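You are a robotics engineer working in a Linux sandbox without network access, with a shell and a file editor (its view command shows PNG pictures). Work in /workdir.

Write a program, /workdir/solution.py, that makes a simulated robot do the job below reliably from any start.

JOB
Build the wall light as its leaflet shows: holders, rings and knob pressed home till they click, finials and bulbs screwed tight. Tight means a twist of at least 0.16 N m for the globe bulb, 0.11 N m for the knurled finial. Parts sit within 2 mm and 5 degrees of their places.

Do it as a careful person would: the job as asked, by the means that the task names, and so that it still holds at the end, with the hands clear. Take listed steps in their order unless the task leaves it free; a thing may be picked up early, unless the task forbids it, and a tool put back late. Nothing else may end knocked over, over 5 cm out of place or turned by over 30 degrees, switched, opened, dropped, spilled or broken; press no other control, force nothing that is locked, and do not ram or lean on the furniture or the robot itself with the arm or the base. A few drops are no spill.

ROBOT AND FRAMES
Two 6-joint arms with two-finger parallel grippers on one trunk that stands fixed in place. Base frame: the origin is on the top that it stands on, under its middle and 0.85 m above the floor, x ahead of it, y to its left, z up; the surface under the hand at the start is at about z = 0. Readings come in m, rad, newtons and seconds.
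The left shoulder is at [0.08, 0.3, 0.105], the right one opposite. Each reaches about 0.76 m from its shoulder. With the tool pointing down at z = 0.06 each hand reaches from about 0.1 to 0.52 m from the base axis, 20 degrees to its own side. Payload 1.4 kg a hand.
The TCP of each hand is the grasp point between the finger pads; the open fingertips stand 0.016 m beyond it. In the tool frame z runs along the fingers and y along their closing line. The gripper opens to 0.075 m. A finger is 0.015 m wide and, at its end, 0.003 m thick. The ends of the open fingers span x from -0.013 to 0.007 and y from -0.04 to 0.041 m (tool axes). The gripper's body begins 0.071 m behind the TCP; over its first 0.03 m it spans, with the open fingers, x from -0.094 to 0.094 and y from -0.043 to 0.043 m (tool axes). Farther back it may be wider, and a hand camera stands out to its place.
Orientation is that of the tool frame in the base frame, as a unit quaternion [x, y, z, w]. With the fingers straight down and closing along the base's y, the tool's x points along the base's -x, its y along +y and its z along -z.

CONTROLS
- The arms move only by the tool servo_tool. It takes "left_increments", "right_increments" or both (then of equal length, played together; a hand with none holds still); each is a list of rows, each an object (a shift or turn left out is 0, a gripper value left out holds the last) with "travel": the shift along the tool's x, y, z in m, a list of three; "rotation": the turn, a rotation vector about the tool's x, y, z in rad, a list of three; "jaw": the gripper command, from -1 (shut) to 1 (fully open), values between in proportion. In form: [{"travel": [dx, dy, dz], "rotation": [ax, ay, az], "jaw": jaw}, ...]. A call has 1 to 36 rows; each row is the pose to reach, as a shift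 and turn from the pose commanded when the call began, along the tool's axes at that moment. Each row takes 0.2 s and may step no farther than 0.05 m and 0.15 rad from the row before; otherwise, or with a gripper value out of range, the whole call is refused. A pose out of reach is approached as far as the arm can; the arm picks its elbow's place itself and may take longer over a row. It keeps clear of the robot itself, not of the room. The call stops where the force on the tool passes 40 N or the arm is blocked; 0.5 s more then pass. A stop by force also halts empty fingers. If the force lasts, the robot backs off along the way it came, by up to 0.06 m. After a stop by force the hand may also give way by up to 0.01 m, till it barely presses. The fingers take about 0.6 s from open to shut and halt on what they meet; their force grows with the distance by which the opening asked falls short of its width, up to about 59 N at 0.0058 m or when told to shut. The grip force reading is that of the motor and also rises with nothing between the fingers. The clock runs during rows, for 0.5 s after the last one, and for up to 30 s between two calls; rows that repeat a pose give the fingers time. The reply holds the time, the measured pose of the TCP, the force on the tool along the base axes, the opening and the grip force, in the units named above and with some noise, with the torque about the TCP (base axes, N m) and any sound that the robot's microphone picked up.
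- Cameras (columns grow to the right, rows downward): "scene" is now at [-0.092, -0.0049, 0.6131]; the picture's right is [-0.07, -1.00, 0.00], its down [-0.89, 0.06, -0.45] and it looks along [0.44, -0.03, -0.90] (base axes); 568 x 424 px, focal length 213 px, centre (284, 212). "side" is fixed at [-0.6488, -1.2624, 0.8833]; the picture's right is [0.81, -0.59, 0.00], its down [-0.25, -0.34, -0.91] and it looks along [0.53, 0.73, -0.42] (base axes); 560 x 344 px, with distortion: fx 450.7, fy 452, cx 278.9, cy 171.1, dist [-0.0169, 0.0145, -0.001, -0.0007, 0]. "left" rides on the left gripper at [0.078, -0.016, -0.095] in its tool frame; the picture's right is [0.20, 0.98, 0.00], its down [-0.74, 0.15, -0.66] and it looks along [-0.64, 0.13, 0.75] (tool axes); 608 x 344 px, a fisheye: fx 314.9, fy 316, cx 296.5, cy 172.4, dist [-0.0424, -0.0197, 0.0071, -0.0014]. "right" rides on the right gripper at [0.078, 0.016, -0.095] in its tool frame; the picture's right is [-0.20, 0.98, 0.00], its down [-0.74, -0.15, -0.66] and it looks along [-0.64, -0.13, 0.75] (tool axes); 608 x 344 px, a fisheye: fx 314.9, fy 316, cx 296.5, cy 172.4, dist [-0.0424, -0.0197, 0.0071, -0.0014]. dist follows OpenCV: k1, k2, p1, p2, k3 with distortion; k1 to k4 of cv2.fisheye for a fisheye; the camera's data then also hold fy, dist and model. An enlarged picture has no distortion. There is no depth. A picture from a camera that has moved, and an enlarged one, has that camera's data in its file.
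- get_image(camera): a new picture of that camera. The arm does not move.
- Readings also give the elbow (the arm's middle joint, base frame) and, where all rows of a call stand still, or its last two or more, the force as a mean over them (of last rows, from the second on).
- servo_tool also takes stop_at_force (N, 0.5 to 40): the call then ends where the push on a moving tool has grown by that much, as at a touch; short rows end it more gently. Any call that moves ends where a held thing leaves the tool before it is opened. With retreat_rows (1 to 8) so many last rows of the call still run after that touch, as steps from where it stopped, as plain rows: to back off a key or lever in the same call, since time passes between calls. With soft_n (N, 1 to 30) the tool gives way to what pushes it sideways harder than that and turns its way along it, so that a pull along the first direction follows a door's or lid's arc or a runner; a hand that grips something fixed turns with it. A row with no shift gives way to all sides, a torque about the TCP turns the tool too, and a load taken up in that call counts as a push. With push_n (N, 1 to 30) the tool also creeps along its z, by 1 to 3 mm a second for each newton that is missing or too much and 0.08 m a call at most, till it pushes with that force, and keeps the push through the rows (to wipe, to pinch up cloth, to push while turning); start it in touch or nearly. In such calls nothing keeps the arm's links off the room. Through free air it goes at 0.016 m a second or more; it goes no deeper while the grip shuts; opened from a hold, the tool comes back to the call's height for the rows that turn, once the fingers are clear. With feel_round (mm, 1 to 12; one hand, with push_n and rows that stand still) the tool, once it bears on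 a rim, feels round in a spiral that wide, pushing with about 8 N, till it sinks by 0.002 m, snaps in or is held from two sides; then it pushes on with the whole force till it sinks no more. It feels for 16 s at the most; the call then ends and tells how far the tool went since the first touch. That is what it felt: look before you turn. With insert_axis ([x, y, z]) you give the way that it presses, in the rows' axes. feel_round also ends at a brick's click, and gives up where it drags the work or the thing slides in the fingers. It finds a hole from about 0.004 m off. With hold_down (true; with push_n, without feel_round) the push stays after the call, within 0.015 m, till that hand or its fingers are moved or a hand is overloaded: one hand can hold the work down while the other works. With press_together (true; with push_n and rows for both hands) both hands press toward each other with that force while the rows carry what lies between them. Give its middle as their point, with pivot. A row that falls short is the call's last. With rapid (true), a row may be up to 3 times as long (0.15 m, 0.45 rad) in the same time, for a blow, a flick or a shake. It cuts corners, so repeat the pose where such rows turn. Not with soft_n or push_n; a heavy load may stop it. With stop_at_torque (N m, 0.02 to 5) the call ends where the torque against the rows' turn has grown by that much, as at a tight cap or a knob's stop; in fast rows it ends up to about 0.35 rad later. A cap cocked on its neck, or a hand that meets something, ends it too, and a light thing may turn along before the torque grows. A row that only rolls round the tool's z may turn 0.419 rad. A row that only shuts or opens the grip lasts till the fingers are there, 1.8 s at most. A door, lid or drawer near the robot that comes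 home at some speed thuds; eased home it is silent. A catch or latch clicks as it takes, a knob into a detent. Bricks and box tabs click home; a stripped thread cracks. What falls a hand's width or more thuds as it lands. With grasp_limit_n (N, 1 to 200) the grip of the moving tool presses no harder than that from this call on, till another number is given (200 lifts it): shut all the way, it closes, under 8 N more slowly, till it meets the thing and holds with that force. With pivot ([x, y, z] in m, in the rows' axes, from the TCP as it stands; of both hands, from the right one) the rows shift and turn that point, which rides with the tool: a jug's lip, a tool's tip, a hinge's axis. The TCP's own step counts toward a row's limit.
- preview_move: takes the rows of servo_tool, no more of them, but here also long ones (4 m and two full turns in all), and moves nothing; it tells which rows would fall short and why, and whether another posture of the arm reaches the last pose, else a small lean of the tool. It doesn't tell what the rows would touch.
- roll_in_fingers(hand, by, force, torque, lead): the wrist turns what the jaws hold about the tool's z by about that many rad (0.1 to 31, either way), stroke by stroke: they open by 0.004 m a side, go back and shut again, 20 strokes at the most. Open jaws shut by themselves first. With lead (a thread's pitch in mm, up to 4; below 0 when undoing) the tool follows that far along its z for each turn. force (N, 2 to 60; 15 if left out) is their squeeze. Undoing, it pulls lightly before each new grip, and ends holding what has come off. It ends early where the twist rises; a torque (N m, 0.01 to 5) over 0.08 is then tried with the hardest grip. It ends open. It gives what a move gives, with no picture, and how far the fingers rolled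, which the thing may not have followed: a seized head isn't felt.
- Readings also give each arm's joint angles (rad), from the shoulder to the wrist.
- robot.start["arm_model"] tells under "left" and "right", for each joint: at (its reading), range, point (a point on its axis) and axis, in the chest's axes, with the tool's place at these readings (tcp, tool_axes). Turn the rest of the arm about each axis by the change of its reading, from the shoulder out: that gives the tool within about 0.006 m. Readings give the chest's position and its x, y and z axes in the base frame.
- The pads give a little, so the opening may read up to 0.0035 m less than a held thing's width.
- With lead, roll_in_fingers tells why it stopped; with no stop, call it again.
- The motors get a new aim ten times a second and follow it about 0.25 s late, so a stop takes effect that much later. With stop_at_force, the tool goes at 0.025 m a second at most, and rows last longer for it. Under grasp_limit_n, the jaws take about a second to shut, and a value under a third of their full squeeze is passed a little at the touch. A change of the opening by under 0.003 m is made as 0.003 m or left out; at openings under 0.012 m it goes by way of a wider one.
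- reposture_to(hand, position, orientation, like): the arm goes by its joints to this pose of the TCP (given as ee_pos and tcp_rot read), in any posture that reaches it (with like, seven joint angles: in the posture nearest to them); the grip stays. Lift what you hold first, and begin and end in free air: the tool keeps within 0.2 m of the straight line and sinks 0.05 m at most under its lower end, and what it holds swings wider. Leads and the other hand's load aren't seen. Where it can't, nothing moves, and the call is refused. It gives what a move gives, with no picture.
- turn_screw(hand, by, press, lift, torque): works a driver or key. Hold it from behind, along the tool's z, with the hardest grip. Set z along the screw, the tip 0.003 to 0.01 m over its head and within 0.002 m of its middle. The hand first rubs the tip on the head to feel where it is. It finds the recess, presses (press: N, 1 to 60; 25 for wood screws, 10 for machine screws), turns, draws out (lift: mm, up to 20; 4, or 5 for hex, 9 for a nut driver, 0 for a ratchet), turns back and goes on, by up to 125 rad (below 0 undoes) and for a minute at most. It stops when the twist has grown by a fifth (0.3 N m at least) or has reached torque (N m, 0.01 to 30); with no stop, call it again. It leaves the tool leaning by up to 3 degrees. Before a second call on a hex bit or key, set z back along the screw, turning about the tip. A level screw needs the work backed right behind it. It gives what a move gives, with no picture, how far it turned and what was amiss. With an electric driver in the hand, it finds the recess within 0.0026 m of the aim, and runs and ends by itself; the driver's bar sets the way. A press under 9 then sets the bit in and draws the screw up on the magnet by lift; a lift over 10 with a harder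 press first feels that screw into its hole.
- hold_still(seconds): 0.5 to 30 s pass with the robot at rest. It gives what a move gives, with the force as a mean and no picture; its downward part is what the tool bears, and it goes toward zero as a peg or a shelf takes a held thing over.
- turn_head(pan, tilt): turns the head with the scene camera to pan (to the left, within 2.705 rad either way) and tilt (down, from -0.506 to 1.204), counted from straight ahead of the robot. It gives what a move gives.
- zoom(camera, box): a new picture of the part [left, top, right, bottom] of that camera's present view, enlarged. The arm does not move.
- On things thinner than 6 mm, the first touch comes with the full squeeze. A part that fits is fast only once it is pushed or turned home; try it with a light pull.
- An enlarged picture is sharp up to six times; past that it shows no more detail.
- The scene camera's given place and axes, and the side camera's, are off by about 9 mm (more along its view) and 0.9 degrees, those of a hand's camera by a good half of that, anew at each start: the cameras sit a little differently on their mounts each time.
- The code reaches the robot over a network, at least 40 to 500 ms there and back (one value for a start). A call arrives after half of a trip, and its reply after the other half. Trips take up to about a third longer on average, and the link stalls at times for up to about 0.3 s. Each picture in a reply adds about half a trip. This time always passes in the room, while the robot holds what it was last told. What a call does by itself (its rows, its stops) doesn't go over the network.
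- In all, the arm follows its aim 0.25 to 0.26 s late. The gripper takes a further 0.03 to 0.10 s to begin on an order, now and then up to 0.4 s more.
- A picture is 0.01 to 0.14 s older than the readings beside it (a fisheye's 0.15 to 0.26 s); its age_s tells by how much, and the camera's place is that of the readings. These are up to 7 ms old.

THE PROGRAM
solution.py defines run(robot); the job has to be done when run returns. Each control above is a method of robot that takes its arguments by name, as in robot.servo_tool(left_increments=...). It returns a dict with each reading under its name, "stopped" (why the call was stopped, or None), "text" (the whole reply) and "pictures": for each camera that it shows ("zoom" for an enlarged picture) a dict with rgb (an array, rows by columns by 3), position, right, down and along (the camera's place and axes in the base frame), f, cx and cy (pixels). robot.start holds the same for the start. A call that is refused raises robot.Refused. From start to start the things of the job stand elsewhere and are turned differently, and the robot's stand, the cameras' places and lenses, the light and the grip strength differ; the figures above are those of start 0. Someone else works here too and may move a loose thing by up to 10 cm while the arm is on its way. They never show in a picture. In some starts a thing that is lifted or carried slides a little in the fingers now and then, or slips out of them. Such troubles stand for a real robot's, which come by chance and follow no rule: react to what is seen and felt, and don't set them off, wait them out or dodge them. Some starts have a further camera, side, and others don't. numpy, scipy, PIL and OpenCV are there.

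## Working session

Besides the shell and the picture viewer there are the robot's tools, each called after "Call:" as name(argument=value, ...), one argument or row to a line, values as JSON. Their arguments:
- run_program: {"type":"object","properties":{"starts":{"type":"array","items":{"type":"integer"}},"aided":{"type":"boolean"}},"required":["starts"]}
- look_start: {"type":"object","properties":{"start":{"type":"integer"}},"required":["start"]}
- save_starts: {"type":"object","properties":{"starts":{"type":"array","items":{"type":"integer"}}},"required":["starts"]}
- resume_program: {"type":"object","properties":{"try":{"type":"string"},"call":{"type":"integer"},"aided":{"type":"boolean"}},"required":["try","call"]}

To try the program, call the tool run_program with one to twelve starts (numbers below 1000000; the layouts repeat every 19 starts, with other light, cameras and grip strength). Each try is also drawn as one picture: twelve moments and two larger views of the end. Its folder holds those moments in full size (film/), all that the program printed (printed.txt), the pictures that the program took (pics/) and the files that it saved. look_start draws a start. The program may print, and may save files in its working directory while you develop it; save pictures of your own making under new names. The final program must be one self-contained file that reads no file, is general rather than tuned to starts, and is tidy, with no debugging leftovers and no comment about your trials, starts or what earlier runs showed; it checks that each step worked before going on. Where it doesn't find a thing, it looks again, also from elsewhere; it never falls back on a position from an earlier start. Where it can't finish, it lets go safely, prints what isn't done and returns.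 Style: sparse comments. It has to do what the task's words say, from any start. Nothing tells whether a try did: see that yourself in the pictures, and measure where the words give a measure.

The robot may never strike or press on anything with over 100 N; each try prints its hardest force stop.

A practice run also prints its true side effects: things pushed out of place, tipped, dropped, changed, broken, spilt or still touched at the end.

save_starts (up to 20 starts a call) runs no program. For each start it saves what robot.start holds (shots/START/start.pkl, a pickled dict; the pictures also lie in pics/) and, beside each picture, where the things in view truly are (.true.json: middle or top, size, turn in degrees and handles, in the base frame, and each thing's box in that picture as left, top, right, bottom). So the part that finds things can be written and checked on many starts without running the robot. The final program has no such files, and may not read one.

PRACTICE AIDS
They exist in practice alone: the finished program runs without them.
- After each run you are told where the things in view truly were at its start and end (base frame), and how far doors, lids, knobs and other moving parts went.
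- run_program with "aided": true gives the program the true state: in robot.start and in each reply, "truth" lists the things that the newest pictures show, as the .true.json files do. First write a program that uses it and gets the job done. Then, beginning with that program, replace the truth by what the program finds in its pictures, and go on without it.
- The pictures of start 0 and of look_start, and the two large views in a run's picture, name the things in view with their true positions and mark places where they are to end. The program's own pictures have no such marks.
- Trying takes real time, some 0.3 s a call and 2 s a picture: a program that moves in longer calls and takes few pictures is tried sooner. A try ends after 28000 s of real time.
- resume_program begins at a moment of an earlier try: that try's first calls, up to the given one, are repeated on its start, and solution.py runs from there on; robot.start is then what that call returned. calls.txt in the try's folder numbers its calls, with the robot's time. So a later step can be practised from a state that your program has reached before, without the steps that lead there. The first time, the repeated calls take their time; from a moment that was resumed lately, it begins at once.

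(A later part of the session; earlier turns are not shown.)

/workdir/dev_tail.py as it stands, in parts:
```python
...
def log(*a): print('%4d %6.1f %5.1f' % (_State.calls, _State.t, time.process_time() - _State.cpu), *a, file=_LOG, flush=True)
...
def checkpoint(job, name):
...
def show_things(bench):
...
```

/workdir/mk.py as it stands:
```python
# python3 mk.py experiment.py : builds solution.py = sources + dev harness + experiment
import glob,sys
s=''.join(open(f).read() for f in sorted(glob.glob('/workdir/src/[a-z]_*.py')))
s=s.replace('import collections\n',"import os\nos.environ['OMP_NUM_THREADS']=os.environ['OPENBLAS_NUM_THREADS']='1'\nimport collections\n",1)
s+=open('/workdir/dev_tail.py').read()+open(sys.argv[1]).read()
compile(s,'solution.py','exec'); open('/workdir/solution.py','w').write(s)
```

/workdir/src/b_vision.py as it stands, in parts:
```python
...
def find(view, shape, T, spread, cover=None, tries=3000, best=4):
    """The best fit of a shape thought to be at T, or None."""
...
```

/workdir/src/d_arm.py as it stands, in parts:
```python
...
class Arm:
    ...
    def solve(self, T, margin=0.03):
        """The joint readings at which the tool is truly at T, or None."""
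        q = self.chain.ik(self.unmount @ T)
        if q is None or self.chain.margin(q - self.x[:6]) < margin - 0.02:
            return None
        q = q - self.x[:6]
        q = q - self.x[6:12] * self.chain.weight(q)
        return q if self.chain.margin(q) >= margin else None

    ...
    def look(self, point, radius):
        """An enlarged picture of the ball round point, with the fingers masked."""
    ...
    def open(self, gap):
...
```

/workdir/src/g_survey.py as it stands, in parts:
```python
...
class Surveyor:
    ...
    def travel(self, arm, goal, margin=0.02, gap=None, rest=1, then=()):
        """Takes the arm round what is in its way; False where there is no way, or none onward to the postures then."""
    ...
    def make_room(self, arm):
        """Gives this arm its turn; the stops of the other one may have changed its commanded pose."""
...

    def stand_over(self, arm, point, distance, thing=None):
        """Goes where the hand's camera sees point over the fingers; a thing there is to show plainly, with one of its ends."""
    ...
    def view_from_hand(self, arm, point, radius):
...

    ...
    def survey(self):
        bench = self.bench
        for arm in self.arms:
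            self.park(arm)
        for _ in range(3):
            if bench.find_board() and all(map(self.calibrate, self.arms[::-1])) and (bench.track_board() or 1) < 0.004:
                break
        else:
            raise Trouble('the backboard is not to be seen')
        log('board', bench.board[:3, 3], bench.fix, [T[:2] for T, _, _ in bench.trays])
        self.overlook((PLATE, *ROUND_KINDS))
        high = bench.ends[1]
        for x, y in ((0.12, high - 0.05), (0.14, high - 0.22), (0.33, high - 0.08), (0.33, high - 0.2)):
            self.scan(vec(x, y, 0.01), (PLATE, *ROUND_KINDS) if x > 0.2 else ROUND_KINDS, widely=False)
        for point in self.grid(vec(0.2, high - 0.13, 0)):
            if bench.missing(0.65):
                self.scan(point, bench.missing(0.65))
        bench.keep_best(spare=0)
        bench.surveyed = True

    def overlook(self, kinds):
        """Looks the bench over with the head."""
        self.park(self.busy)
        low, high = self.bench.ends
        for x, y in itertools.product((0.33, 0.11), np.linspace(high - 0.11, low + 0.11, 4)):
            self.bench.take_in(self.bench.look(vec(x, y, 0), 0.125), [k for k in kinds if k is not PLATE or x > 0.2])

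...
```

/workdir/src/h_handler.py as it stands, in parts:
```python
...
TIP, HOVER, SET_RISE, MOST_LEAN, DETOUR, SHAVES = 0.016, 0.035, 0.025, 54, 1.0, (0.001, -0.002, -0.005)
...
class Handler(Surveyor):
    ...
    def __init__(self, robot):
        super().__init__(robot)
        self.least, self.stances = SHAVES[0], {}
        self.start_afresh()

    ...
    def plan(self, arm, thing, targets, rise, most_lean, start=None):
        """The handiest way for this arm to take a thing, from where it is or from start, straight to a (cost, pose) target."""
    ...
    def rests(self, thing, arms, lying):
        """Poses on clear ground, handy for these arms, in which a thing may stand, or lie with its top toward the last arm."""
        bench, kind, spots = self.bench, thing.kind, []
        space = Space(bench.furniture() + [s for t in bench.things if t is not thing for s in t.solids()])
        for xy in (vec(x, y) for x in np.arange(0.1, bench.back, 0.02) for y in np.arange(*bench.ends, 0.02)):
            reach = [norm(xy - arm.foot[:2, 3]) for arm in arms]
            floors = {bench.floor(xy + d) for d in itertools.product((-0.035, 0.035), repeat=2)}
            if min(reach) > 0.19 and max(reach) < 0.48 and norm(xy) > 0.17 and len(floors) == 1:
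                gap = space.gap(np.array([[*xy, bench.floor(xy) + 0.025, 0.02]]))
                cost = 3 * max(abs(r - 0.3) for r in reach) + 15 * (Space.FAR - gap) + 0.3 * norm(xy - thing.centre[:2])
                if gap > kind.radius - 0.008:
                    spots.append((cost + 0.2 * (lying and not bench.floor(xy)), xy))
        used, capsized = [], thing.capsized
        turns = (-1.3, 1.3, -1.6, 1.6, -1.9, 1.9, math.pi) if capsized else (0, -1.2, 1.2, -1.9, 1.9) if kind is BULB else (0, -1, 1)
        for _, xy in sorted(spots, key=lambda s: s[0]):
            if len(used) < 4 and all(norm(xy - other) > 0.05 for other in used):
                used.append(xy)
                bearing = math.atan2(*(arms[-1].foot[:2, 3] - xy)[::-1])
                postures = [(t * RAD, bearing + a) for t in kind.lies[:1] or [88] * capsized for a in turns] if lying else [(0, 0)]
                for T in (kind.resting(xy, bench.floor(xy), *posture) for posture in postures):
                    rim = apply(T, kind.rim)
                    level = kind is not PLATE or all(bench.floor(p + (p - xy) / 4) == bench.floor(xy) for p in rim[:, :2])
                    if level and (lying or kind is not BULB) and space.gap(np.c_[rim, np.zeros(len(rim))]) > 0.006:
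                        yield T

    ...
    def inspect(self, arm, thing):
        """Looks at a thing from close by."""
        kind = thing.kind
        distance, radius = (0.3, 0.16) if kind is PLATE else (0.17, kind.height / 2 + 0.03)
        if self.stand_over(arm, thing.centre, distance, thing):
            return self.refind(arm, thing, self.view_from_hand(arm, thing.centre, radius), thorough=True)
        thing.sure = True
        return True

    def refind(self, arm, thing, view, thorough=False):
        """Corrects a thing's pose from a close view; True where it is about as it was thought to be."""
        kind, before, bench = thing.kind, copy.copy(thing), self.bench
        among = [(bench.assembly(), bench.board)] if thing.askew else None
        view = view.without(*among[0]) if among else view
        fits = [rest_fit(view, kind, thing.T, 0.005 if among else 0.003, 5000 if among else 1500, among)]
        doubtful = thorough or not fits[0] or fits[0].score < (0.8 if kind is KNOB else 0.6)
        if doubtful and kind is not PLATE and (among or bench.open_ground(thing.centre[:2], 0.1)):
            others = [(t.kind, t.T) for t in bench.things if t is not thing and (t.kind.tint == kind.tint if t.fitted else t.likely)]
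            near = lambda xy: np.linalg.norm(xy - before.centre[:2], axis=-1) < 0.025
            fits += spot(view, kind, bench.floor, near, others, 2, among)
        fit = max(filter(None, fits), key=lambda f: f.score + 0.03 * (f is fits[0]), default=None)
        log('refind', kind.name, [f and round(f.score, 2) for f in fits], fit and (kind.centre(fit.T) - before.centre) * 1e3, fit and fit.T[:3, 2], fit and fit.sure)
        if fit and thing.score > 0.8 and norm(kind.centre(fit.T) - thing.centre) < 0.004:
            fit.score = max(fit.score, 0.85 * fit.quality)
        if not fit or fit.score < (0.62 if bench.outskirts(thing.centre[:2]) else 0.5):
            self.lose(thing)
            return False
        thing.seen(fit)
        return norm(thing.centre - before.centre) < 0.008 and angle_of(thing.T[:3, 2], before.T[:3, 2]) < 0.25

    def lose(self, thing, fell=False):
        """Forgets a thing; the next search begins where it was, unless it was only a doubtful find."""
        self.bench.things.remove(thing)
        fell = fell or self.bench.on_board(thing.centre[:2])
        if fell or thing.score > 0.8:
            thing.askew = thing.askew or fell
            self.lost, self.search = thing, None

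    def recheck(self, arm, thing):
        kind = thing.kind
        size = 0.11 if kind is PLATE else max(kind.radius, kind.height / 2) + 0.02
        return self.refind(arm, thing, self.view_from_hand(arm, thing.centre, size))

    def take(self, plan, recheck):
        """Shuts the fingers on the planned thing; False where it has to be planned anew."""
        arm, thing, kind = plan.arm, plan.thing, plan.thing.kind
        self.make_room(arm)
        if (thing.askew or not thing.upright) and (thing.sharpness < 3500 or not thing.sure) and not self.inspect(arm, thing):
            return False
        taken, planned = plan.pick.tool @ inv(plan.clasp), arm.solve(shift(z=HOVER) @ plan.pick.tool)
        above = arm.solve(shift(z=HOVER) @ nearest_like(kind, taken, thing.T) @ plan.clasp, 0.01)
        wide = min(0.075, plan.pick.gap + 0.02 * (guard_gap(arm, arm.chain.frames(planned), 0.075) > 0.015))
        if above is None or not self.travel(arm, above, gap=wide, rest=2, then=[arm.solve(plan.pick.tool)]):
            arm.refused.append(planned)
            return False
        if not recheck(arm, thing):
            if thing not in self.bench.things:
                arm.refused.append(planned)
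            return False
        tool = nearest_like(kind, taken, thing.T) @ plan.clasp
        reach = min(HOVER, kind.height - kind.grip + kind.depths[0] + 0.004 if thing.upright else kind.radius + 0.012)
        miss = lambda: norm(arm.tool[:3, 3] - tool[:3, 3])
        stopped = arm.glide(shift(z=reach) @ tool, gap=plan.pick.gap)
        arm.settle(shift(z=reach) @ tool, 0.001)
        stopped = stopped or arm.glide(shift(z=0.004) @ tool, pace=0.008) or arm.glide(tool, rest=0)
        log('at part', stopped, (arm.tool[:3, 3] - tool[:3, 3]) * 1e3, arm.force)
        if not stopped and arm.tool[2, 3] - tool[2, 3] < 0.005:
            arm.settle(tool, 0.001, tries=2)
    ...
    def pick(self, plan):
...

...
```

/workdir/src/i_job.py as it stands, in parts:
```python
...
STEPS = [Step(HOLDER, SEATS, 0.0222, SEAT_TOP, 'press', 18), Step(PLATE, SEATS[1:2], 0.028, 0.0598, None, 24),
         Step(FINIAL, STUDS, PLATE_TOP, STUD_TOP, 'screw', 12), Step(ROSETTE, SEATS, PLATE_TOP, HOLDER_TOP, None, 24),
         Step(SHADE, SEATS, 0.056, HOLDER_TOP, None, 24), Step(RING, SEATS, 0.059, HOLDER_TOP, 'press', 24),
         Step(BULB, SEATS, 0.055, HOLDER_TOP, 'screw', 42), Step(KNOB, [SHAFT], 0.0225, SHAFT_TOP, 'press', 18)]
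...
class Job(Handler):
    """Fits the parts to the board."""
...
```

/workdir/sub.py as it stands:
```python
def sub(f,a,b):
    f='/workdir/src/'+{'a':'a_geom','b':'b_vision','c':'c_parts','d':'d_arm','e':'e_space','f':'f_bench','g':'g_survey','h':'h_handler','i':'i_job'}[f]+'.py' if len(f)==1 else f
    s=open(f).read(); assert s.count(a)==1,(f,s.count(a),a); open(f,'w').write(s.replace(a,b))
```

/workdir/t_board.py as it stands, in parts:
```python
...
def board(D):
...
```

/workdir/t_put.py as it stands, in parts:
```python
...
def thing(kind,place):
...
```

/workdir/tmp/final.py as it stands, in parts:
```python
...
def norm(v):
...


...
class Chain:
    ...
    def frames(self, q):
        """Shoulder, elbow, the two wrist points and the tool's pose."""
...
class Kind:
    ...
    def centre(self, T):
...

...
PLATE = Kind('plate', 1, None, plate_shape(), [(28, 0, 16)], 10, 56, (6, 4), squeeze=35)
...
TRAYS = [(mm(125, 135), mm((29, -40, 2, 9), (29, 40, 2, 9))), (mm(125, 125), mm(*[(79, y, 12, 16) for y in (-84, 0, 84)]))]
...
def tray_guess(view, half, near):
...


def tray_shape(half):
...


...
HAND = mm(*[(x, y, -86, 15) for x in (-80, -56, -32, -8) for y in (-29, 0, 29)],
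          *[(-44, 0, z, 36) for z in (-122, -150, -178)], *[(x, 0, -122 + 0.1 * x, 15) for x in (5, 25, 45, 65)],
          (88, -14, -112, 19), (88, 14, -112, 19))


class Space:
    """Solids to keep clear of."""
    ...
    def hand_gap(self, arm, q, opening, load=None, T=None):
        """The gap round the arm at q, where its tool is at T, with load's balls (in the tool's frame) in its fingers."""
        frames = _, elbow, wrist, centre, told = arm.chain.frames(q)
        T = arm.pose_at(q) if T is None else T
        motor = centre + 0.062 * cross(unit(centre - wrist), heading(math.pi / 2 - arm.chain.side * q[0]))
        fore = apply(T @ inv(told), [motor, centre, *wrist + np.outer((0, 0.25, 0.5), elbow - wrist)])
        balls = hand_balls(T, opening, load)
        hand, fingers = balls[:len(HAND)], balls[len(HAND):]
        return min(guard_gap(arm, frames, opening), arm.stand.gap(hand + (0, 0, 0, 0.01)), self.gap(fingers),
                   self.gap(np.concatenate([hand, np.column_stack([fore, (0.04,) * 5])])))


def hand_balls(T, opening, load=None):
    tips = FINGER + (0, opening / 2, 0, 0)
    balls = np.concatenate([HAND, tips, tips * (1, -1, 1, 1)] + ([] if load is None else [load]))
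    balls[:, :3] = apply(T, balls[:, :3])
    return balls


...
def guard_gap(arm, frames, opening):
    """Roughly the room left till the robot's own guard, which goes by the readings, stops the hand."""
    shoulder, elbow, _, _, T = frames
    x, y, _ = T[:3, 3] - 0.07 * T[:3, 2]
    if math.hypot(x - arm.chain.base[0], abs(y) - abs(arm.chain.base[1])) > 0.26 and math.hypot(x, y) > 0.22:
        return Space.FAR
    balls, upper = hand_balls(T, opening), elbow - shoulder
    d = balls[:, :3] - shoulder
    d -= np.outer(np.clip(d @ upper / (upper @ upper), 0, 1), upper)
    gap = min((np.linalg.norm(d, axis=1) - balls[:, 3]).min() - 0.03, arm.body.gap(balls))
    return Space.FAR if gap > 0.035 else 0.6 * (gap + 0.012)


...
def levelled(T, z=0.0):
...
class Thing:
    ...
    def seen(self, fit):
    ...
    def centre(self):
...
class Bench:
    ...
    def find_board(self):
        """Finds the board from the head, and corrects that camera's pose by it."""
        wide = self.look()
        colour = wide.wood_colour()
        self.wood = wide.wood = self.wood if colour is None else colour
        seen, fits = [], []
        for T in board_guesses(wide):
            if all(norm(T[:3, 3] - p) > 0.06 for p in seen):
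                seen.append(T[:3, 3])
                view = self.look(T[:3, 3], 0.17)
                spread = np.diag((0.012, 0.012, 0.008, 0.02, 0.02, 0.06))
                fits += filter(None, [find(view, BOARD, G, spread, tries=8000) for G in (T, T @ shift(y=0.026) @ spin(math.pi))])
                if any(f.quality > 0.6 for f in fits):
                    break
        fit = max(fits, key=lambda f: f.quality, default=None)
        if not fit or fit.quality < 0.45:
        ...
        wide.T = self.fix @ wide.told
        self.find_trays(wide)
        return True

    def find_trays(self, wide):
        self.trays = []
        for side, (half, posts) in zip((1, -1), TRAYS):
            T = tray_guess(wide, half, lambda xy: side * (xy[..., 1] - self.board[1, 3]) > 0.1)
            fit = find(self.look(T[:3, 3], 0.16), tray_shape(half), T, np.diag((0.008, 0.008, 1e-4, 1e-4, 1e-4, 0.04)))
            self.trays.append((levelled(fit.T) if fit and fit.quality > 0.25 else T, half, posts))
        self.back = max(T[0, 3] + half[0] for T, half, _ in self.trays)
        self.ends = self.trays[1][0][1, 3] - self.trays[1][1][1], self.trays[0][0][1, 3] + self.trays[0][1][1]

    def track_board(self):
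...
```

```bash
cd /workdir && python3 - <<'EOF'
exec(open('sub.py').read())
# E
sub('e',"""          *[(-44, 0, z, 36) for z in (-122, -150, -178)], *[(x, 0, -122 + 0.1 * x, 15) for x in (5, 25, 45, 65)],
          (88, -14, -112, 19), (88, 14, -112, 19))
""","""          *[(-44, 0, z, 36) for z in (-122, -150, -178)], *[(x, -0.1 * x, -122 + 0.1 * x, 15) for x in (5, 25, 45, 65)],
          (88, -16, -112, 20))
""")
sub('e',"balls = hand_balls(T, opening, load)","balls = hand_balls(arm, T, opening, load)")
sub('e',"def hand_balls(T, opening, load=None):","def hand_balls(arm, T, opening, load=None):")
sub('e',"np.concatenate([HAND, tips,","np.concatenate([HAND * (1, arm.chain.side, 1, 1), tips,")
sub('e',"balls, upper = hand_balls(T, opening), elbow - shoulder","balls, upper = hand_balls(arm, T, opening), elbow - shoulder")
sub('e',"return Space.FAR if gap > 0.035 else 0.6 * (gap + 0.012)","return Space.FAR if gap > 0.035 else 0.8 * gap")
sub('h',"""        wide = min(0.075, plan.pick.gap + 0.02 * (guard_gap(arm, arm.chain.frames(planned), 0.075) > 0.015))
        if above is None or not self.travel(arm, above, gap=wide, rest=2, then=[arm.solve(plan.pick.tool)]):
            arm.refused.append(planned)
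            return False
        if not recheck(arm, thing):
            if thing not in self.bench.things:
                arm.refused.append(planned)
            return False
""","""        below = arm.solve(plan.pick.tool)
        wide = min(0.075, plan.pick.gap + 0.02 * all(guard_gap(arm, arm.chain.frames(q), 0.075) > 0.015 for q in (planned, below)))
        if above is None or not self.travel(arm, above, gap=wide, rest=2, then=[below]):
            arm.refused.append(planned)
            return False
        if not recheck(arm, thing):
            return False
""")
# F
sub('h',"""        if self.stand_over(arm, thing.centre, distance, thing):
            return self.refind(arm, thing, self.view_from_hand(arm, thing.centre, radius), thorough=True)
        thing.sure = True
        return True
""","""        if not self.stand_over(arm, thing.centre, distance, thing):
            thing.sure = True
            return True
        same = self.refind(arm, thing, self.view_from_hand(arm, thing.centre, radius), thorough=True)
        if same is None:
            self.lose(thing)
        return same
""")
sub('h',"""True where it is about as it was thought to be.""","""tells whether it is about as was thought, None if it is not seen.""")
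sub('h',"""            self.lose(thing)
            return False
        thing.seen(fit)
""","""            return None
        thing.seen(fit)
""")
sub('h',"""    def recheck(self, arm, thing):
        kind = thing.kind
        size = 0.11 if kind is PLATE else max(kind.radius, kind.height / 2) + 0.02
        return self.refind(arm, thing, self.view_from_hand(arm, thing.centre, size))
""","""    def recheck(self, arm, thing):
        \"\"\"Is the thing under the hand still as it was? Where it doesn't show from here, the hand looks from elsewhere.\"\"\"
        kind, home, gap = thing.kind, arm.q, arm.gap
        size = 0.11 if kind is PLATE else max(kind.radius, kind.height / 2) + 0.02
        same = self.refind(arm, thing, self.view_from_hand(arm, thing.centre, size))
        return self.inspect(arm, thing) and self.travel(arm, home, gap=gap, rest=2) if same is None else same
""")
# H
sub('h',"self.least, self.stances = SHAVES[0], {}","self.least, self.stances, self.shunned = SHAVES[0], {}, []")
sub('h',"if gap > kind.radius - 0.008:","if gap > kind.radius - 0.008 and all(norm(xy - other) > 0.03 for other in self.shunned):")
sub('h',"""        self.bench.things.remove(thing)
        fell =""","""        self.bench.things.remove(thing)
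        self.shunned.append(thing.centre[:2])
        fell =""")
sub('h',"""\"\"\"Forgets a thing; the next search begins where it was, unless it was only a doubtful find.\"\"\"""","""\"\"\"Forgets a thing and shuns its place as a rest; the next search begins there, unless it was a doubtful find.\"\"\"""")
EOF
sed -n 1,200p src/b_vision.py | grep -n "def \|^class" ; grep -n "^def find" -A40 src/b_vision.py
```

```text
11:def camera_pose(picture):
16:def disc(radius):
20:class View:
23:    def __init__(self, picture):
32:    def scale(self):
36:    def reduced(self, k):
44:    def wood_colour(self):
52:    def tint(self, name):
71:    def doubt(self, T, spread):
76:    def tone(self, blur=0.8):
81:    def response(self, cue, slack):
101:    def pixels(self, points):
105:    def project(self, points):
108:    def rays(self, uv):
112:    def on_level(self, uv, z):
116:    def block(self, points, radius=0.0):
123:    def without(self, shape, T):
132:    def usable(self, uv, border=3):
138:def sample(image, uv):
143:class Shape:
146:    def __init__(self):
149:    def edge(self, points, tangents, inward, cue, front=0.0, back=0.0):
154:    def line(self, a, b, inward, cue, step=0.002, front=0.0, back=0.0):
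159:    def oblong(self, half_x, half_y, z, cue, y=0.0, trim=0.002, between=None):
168:    def circle(self, r, z, cue, at=(0, 0), n=48, side=0, face=0, faces=None):
176:    def outline(self, profile, cue, at=(0, 0), step=0.0014):
186:    def block(self, low, high, holes=()):
190:    def tube(self, inner, outer, low, high, at=(0, 0)):
194:    def ball(self, r, z, at=(0, 0)):
198:    def add(self, other, x=0.0, y=0.0, z=0.0, edges=True):
375:def find(view, shape, T, spread, cover=None, tries=3000, best=4):
376-    """The best fit of a shape thought to be at T, or None."""
377-    C, spread = inv(view.T) @ T, view.doubt(T, spread)
378-    starts = seek(view, shape, C, spread, cover, tries, best) if tries else []
379-    fits = [Fit(view, shape, D, C, spread, cover) for D in starts + [C]]
380-    fit = max(fits, key=lambda f: f.quality)
381-    return fit if fit.quality > 0 else None
```

```bash
cd /workdir && python3 - <<'EOF'
exec(open('sub.py').read())
sub('f',"""        self.find_trays(wide)
        return True

    def find_trays(self, wide):
        self.trays = []
        for side, (half, posts) in zip((1, -1), TRAYS):
            T = tray_guess(wide, half, lambda xy: side * (xy[..., 1] - self.board[1, 3]) > 0.1)
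            fit = find(self.look(T[:3, 3], 0.16), tray_shape(half), T, np.diag((0.008, 0.008, 1e-4, 1e-4, 1e-4, 0.04)))
            self.trays.append((levelled(fit.T) if fit and fit.quality > 0.25 else T, half, posts))
        self.back = max(T[0, 3] + half[0] for T, half, _ in self.trays)
        self.ends = self.trays[1][0][1, 3] - self.trays[1][1][1], self.trays[0][0][1, 3] + self.trays[0][1][1]
""","""        self.trays = [(self.guess_tray(k, wide), *TRAYS[k]) for k in (0, 1)]
        for k, (T, _, _) in enumerate(self.trays):
            self.fit_tray(k, self.look(T[:3, 3], 0.16), [T])
        return True

    def guess_tray(self, k, view):
        return tray_guess(view, TRAYS[k][0], lambda xy: (1 - 2 * k) * (xy[..., 1] - self.board[1, 3]) > 0.1)

    def fit_tray(self, k, view, guesses):
        fits = [find(view, tray_shape(TRAYS[k][0]), T, np.diag((0.008, 0.008, 1e-4, 1e-4, 1e-4, 0.04))) for T in guesses]
        fit = max(filter(None, fits), key=lambda f: f.quality, default=None)
        log('tray', k, *('%.2f %s' % (f.quality, f.T[:2, 3] * 1e3) for f in fits if f))
        if fit and fit.quality > 0.25:
            self.trays[k] = levelled(fit.T), *TRAYS[k]
        self.back = max(T[0, 3] + half[0] for T, half, _ in self.trays)
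        self.ends = self.trays[1][0][1, 3] - self.trays[1][1][1], self.trays[0][0][1, 3] + self.trays[0][1][1]
""")
sub('g',"""        log('board', bench.board[:3, 3], bench.fix, [T[:2] for T, _, _ in bench.trays])
""","""        self.sight_tray()
        log('board', bench.board[:3, 3], bench.fix, [T[:2] for T, _, _ in bench.trays])
""")
sub('g',"""    def overlook(self, kinds):
""","""    def sight_tray(self):
        \"\"\"Looks at the left tray with the hand, since the arm may hide most of it from the head.\"\"\"
        arm, T = self.arms[0], self.bench.trays[0][0]
        self.make_room(arm)
        if self.stand_over(arm, T[:3, 3], 0.38):
            view = self.view_from_hand(arm, T[:3, 3], 0.24)
            self.bench.fit_tray(0, view, [T, self.bench.guess_tray(0, view)])

    def overlook(self, kinds):
""")
EOF
cat ex/sv.py; cat > ex/sv2.py <<'EOF'
def develop(robot):
    job = Job(robot); job.survey(); show_things(job.bench); checkpoint(job, 'survey')
    if abs(job.bench.board[1, 3] - 0.086) < 0.015:
        for k, at in enumerate(STEPS[0].places):
            job.fit(STEPS[0], at); checkpoint(job, 'holder%d' % k)
EOF
python3 mk.py ex/sv2.py
```

```text
def develop(robot):
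    job = Job(robot)
    job.survey(); show_things(job.bench); checkpoint(job, 'survey')
```

Call:
run_program(
  starts=[112,111,85,76],
)

```text
start 112: the program ran to its end; ended at 501 s after 256 calls; force stops 0; side effects: none; picture: runs/047_start112/film.png
truly, at the start (base frame, m): light backboard middle [0.308, 0.086, 0.027], turned -60.0 degrees; rosette middle [0.326, 0.29, 0.011], turned 142.0 degrees; amber shade middle [0.238, -0.124, 0.012], turned -90.0 degrees; rosette middle [0.24, 0.431, 0.011], turned 117.0 degrees; amber shade middle [0.238, -0.212, 0.012], turned -90.0 degrees; rosette middle [0.332, 0.443, 0.011], turned -4.0 degrees; amber shade middle [0.238, -0.3, 0.012], turned -90.0 degrees; cover plate middle [0.408, 0.39, 0.013], turned -90.0 degrees; lamp holder middle [0.082, 0.436, 0.012], turned 152.0 degrees; shade ring middle [0.326, -0.133, 0.013], turned 71.0 degrees; globe bulb middle [0.396, -0.124, 0.042], turned -90.0 degrees; lamp holder middle [0.137, 0.283, 0.012], turned -18.0 degrees; shade ring middle [0.301, -0.19, 0.013], turned 167.0 degrees; globe bulb middle [0.437, -0.221, 0.024], turned 3.0 degrees; lamp holder middle [0.078, 0.516, 0.013], turned 8.0 degrees; shade ring middle [0.312, -0.309, 0.013], turned 23.0 degrees
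truly, at the end (base frame, m): light backboard middle [0.307, 0.086, 0.027], turned -60.0 degrees; rosette middle [0.326, 0.29, 0.011], turned 142.0 degrees; amber shade middle [0.238, -0.124, 0.012], turned -90.0 degrees; rosette middle [0.24, 0.431, 0.011], turned 117.0 degrees; amber shade middle [0.238, -0.212, 0.012], turned -90.0 degrees; rosette middle [0.332, 0.443, 0.011], turned -4.0 degrees; amber shade middle [0.238, -0.3, 0.012], turned -90.0 degrees; cover plate middle [0.408, 0.39, 0.013], turned -90.0 degrees; lamp holder middle [0.319, 0.092, 0.048], turned -155.0 degrees; shade ring middle [0.326, -0.133, 0.013], turned 71.0 degrees; globe bulb middle [0.396, -0.124, 0.042], turned -90.0 degrees; lamp holder middle [0.358, 0.023, 0.048], turned 17.0 degrees; shade ring middle [0.301, -0.19, 0.013], turned 167.0 degrees; globe bulb middle [0.437, -0.221, 0.024], turned 3.0 degrees; lamp holder middle [0.279, 0.162, 0.048], turned 136.0 degrees; shade ring middle [0.312, -0.309, 0.013], turned 23.0 degrees

start 111: the program ran to its end; ended at 170 s after 84 calls; force stops 0; side effects: none; picture: runs/047_start111/film.png
truly, at the start (base frame, m): light backboard middle [0.348, 0.301, 0.027], turned -89.0 degrees; rosette middle [0.304, 0.486, 0.011], turned -48.0 degrees; amber shade middle [0.238, 0.076, 0.012], turned -90.0 degrees; rosette middle [0.305, 0.583, 0.011], turned -90.0 degrees; amber shade middle [0.238, -0.012, 0.012], turned -90.0 degrees; rosette middle [0.321, 0.688, 0.011], turned -47.0 degrees; amber shade middle [0.238, -0.1, 0.012], turned -90.0 degrees; cover plate middle [0.408, 0.59, 0.013], turned -90.0 degrees; lamp holder middle [0.103, 0.478, 0.013], turned -54.0 degrees; shade ring middle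 [0.317, 0.1, 0.013], turned -45.0 degrees; globe bulb middle [0.396, 0.076, 0.042], turned -90.0 degrees; lamp holder middle [0.085, 0.642, 0.013], turned 18.0 degrees; shade ring middle [0.336, 0.011, 0.013], turned -12.0 degrees; globe bulb middle [0.434, -0.035, 0.024], turned -95.0 degrees; lamp holder middle [0.135, 0.55, 0.013], turned -156.0 degrees; shade ring middle [0.331, -0.056, 0.013], turned 39.0 degrees
truly, at the end (base frame, m): light backboard middle [0.348, 0.301, 0.027], turned -89.0 degrees; rosette middle [0.304, 0.486, 0.011], turned -48.0 degrees; amber shade middle [0.238, 0.076, 0.012], turned -90.0 degrees; rosette middle [0.305, 0.583, 0.011], turned -90.0 degrees; amber shade middle [0.238, -0.012, 0.012], turned -90.0 degrees; rosette middle [0.321, 0.688, 0.011], turned -47.0 degrees; amber shade middle [0.238, -0.1, 0.012], turned -90.0 degrees; cover plate middle [0.408, 0.59, 0.013], turned -90.0 degrees; lamp holder middle [0.103, 0.478, 0.013], turned -54.0 degrees; shade ring middle [0.317, 0.1, 0.013], turned -45.0 degrees; globe bulb middle [0.396, 0.076, 0.042], turned -90.0 degrees; lamp holder middle [0.085, 0.642, 0.013], turned 18.0 degrees; shade ring middle [0.336, 0.011, 0.013], turned -12.0 degrees; globe bulb middle [0.434, -0.035, 0.024], turned -95.0 degrees; lamp holder middle [0.135, 0.55, 0.013], turned -156.0 degrees; shade ring middle [0.331, -0.056, 0.013], turned 39.0 degrees

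start 85: the program ran to its end; ended at 181 s after 82 calls; force stops 0; side effects: none; picture: runs/047_start85/film.png
truly, at the start (base frame, m): light backboard middle [0.309, 0.199, 0.027], turned 12.0 degrees; rosette middle [0.305, 0.405, 0.011], turned -90.0 degrees; amber shade middle [0.238, -0.024, 0.012], turned -90.0 degrees; rosette middle [0.296, 0.48, 0.011], turned 35.0 degrees; amber shade middle [0.238, -0.112, 0.012], turned -90.0 degrees; rosette middle [0.305, 0.561, 0.011], turned -90.0 degrees; amber shade middle [0.238, -0.2, 0.012], turned -90.0 degrees; cover plate middle [0.408, 0.49, 0.013], turned -90.0 degrees; lamp holder middle [0.218, 0.498, 0.017], turned -11.0 degrees; shade ring middle [0.302, 0.0, 0.013], turned 112.0 degrees; globe bulb middle [0.452, 0.115, 0.02], turned -104.0 degrees; lamp holder middle [0.082, 0.476, 0.013], turned 117.0 degrees; shade ring middle [0.331, -0.126, 0.013], turned 44.0 degrees; globe bulb middle [0.396, -0.108, 0.042], turned -90.0 degrees; lamp holder middle [0.143, 0.552, 0.013], turned 112.0 degrees; shade ring middle [0.318, -0.184, 0.013], turned -90.0 degrees
truly, at the end (base frame, m): light backboard middle [0.309, 0.199, 0.027], turned 12.0 degrees; rosette middle [0.305, 0.405, 0.011], turned -90.0 degrees; amber shade middle [0.238, -0.024, 0.012], turned -90.0 degrees; rosette middle [0.296, 0.48, 0.011], turned 35.0 degrees; amber shade middle [0.238, -0.112, 0.012], turned -90.0 degrees; rosette middle [0.305, 0.561, 0.011], turned -90.0 degrees; amber shade middle [0.238, -0.2, 0.012], turned -90.0 degrees; cover plate middle [0.408, 0.49, 0.013], turned -90.0 degrees; lamp holder middle [0.218, 0.498, 0.017], turned -11.0 degrees; shade ring middle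 [0.302, 0.0, 0.013], turned 112.0 degrees; globe bulb middle [0.452, 0.115, 0.02], turned -104.0 degrees; lamp holder middle [0.082, 0.476, 0.013], turned 117.0 degrees; shade ring middle [0.331, -0.126, 0.013], turned 44.0 degrees; globe bulb middle [0.396, -0.108, 0.042], turned -90.0 degrees; lamp holder middle [0.143, 0.552, 0.013], turned 112.0 degrees; shade ring middle [0.318, -0.184, 0.013], turned -90.0 degrees

start 76: the program ran to its end; ended at 165 s after 79 calls; force stops 0; side effects: none; picture: runs/047_start76/film.png
truly, at the start (base frame, m): light backboard middle [0.351, -0.002, 0.027], turned -78.0 degrees; rosette middle [0.328, 0.198, 0.011], turned 145.0 degrees; amber shade middle [0.238, -0.224, 0.012], turned -90.0 degrees; rosette middle [0.305, 0.297, 0.011], turned 105.0 degrees; amber shade middle [0.238, -0.312, 0.012], turned -90.0 degrees; rosette middle [0.236, 0.198, 0.011], turned -114.0 degrees; amber shade middle [0.238, -0.4, 0.012], turned -90.0 degrees; cover plate middle [0.408, 0.29, 0.013], turned -90.0 degrees; lamp holder middle [0.09, 0.153, 0.013], turned 66.0 degrees; shade ring middle [0.312, -0.231, 0.013], turned -163.0 degrees; globe bulb middle [0.428, -0.226, 0.024], turned 28.0 degrees; lamp holder middle [0.158, 0.361, 0.013], turned 125.0 degrees; shade ring middle [0.337, -0.3, 0.013], turned -175.0 degrees; globe bulb middle [0.396, -0.308, 0.042], turned -90.0 degrees; lamp holder middle [0.235, 0.318, 0.031], turned -90.0 degrees; shade ring middle [0.323, -0.409, 0.013], turned 26.0 degrees
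truly, at the end (base frame, m): light backboard middle [0.351, -0.002, 0.027], turned -78.0 degrees; rosette middle [0.328, 0.198, 0.011], turned 145.0 degrees; amber shade middle [0.238, -0.224, 0.012], turned -90.0 degrees; rosette middle [0.305, 0.297, 0.011], turned 105.0 degrees; amber shade middle [0.238, -0.312, 0.012], turned -90.0 degrees; rosette middle [0.236, 0.198, 0.011], turned -114.0 degrees; amber shade middle [0.238, -0.4, 0.012], turned -90.0 degrees; cover plate middle [0.408, 0.29, 0.013], turned -90.0 degrees; lamp holder middle [0.09, 0.153, 0.013], turned 66.0 degrees; shade ring middle [0.312, -0.231, 0.013], turned -163.0 degrees; globe bulb middle [0.428, -0.226, 0.024], turned 28.0 degrees; lamp holder middle [0.158, 0.361, 0.013], turned 125.0 degrees; shade ring middle [0.337, -0.3, 0.013], turned -175.0 degrees; globe bulb middle [0.396, -0.308, 0.042], turned -90.0 degrees; lamp holder middle [0.235, 0.318, 0.031], turned -90.0 degrees; shade ring middle [0.323, -0.409, 0.013], turned 26.0 degrees
```

```bash
cd /workdir && ls runs | tail -30 && grep tray runs/047_*/log.txt | head -30
```

```text
043_start93
044_start106
044_start109
044_start38
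044_start39
044_start41
044_start42
044_start46
044_start47
044_start89
044_start91
044_start94
044_start97
045_start100
045_start103
045_start104
045_start105
045_start107
045_start108
045_start110
045_start111
045_start112
045_start123
045_start44
045_start45
046_start112
047_start111
047_start112
047_start76
047_start85
runs/047_start111/log.txt:   5    7.3   2.7 tray 0 0.65 [258.47 595.8 ]
runs/047_start111/log.txt:   6    7.3   3.0 tray 1 0.61 [310.83  -3.03]
runs/047_start111/log.txt:  67  137.1  18.3 tray 0 0.44 [263.32 596.12] 0.55 [309.07 596.64]
runs/047_start112/log.txt:   5    7.5   2.7 tray 0 0.46 [322.46 383.92]
runs/047_start112/log.txt:   6    7.5   3.0 tray 1 0.63 [ 309.82 -211.86]
runs/047_start76/log.txt:   5    7.2   2.8 tray 0 0.60 [315.86 273.6 ]
runs/047_start76/log.txt:   6    7.2   3.0 tray 1 0.60 [ 312.19 -307.32]
runs/047_start85/log.txt:   5    7.2   2.7 tray 0 0.59 [348.55 484.22]
runs/047_start85/log.txt:   6    7.2   2.9 tray 1 0.70 [ 326.96 -113.06]
runs/047_start85/log.txt:  67  151.1  18.5 tray 0 0.49 [346.89 484.87] 0.49 [342.14 484.96]
```

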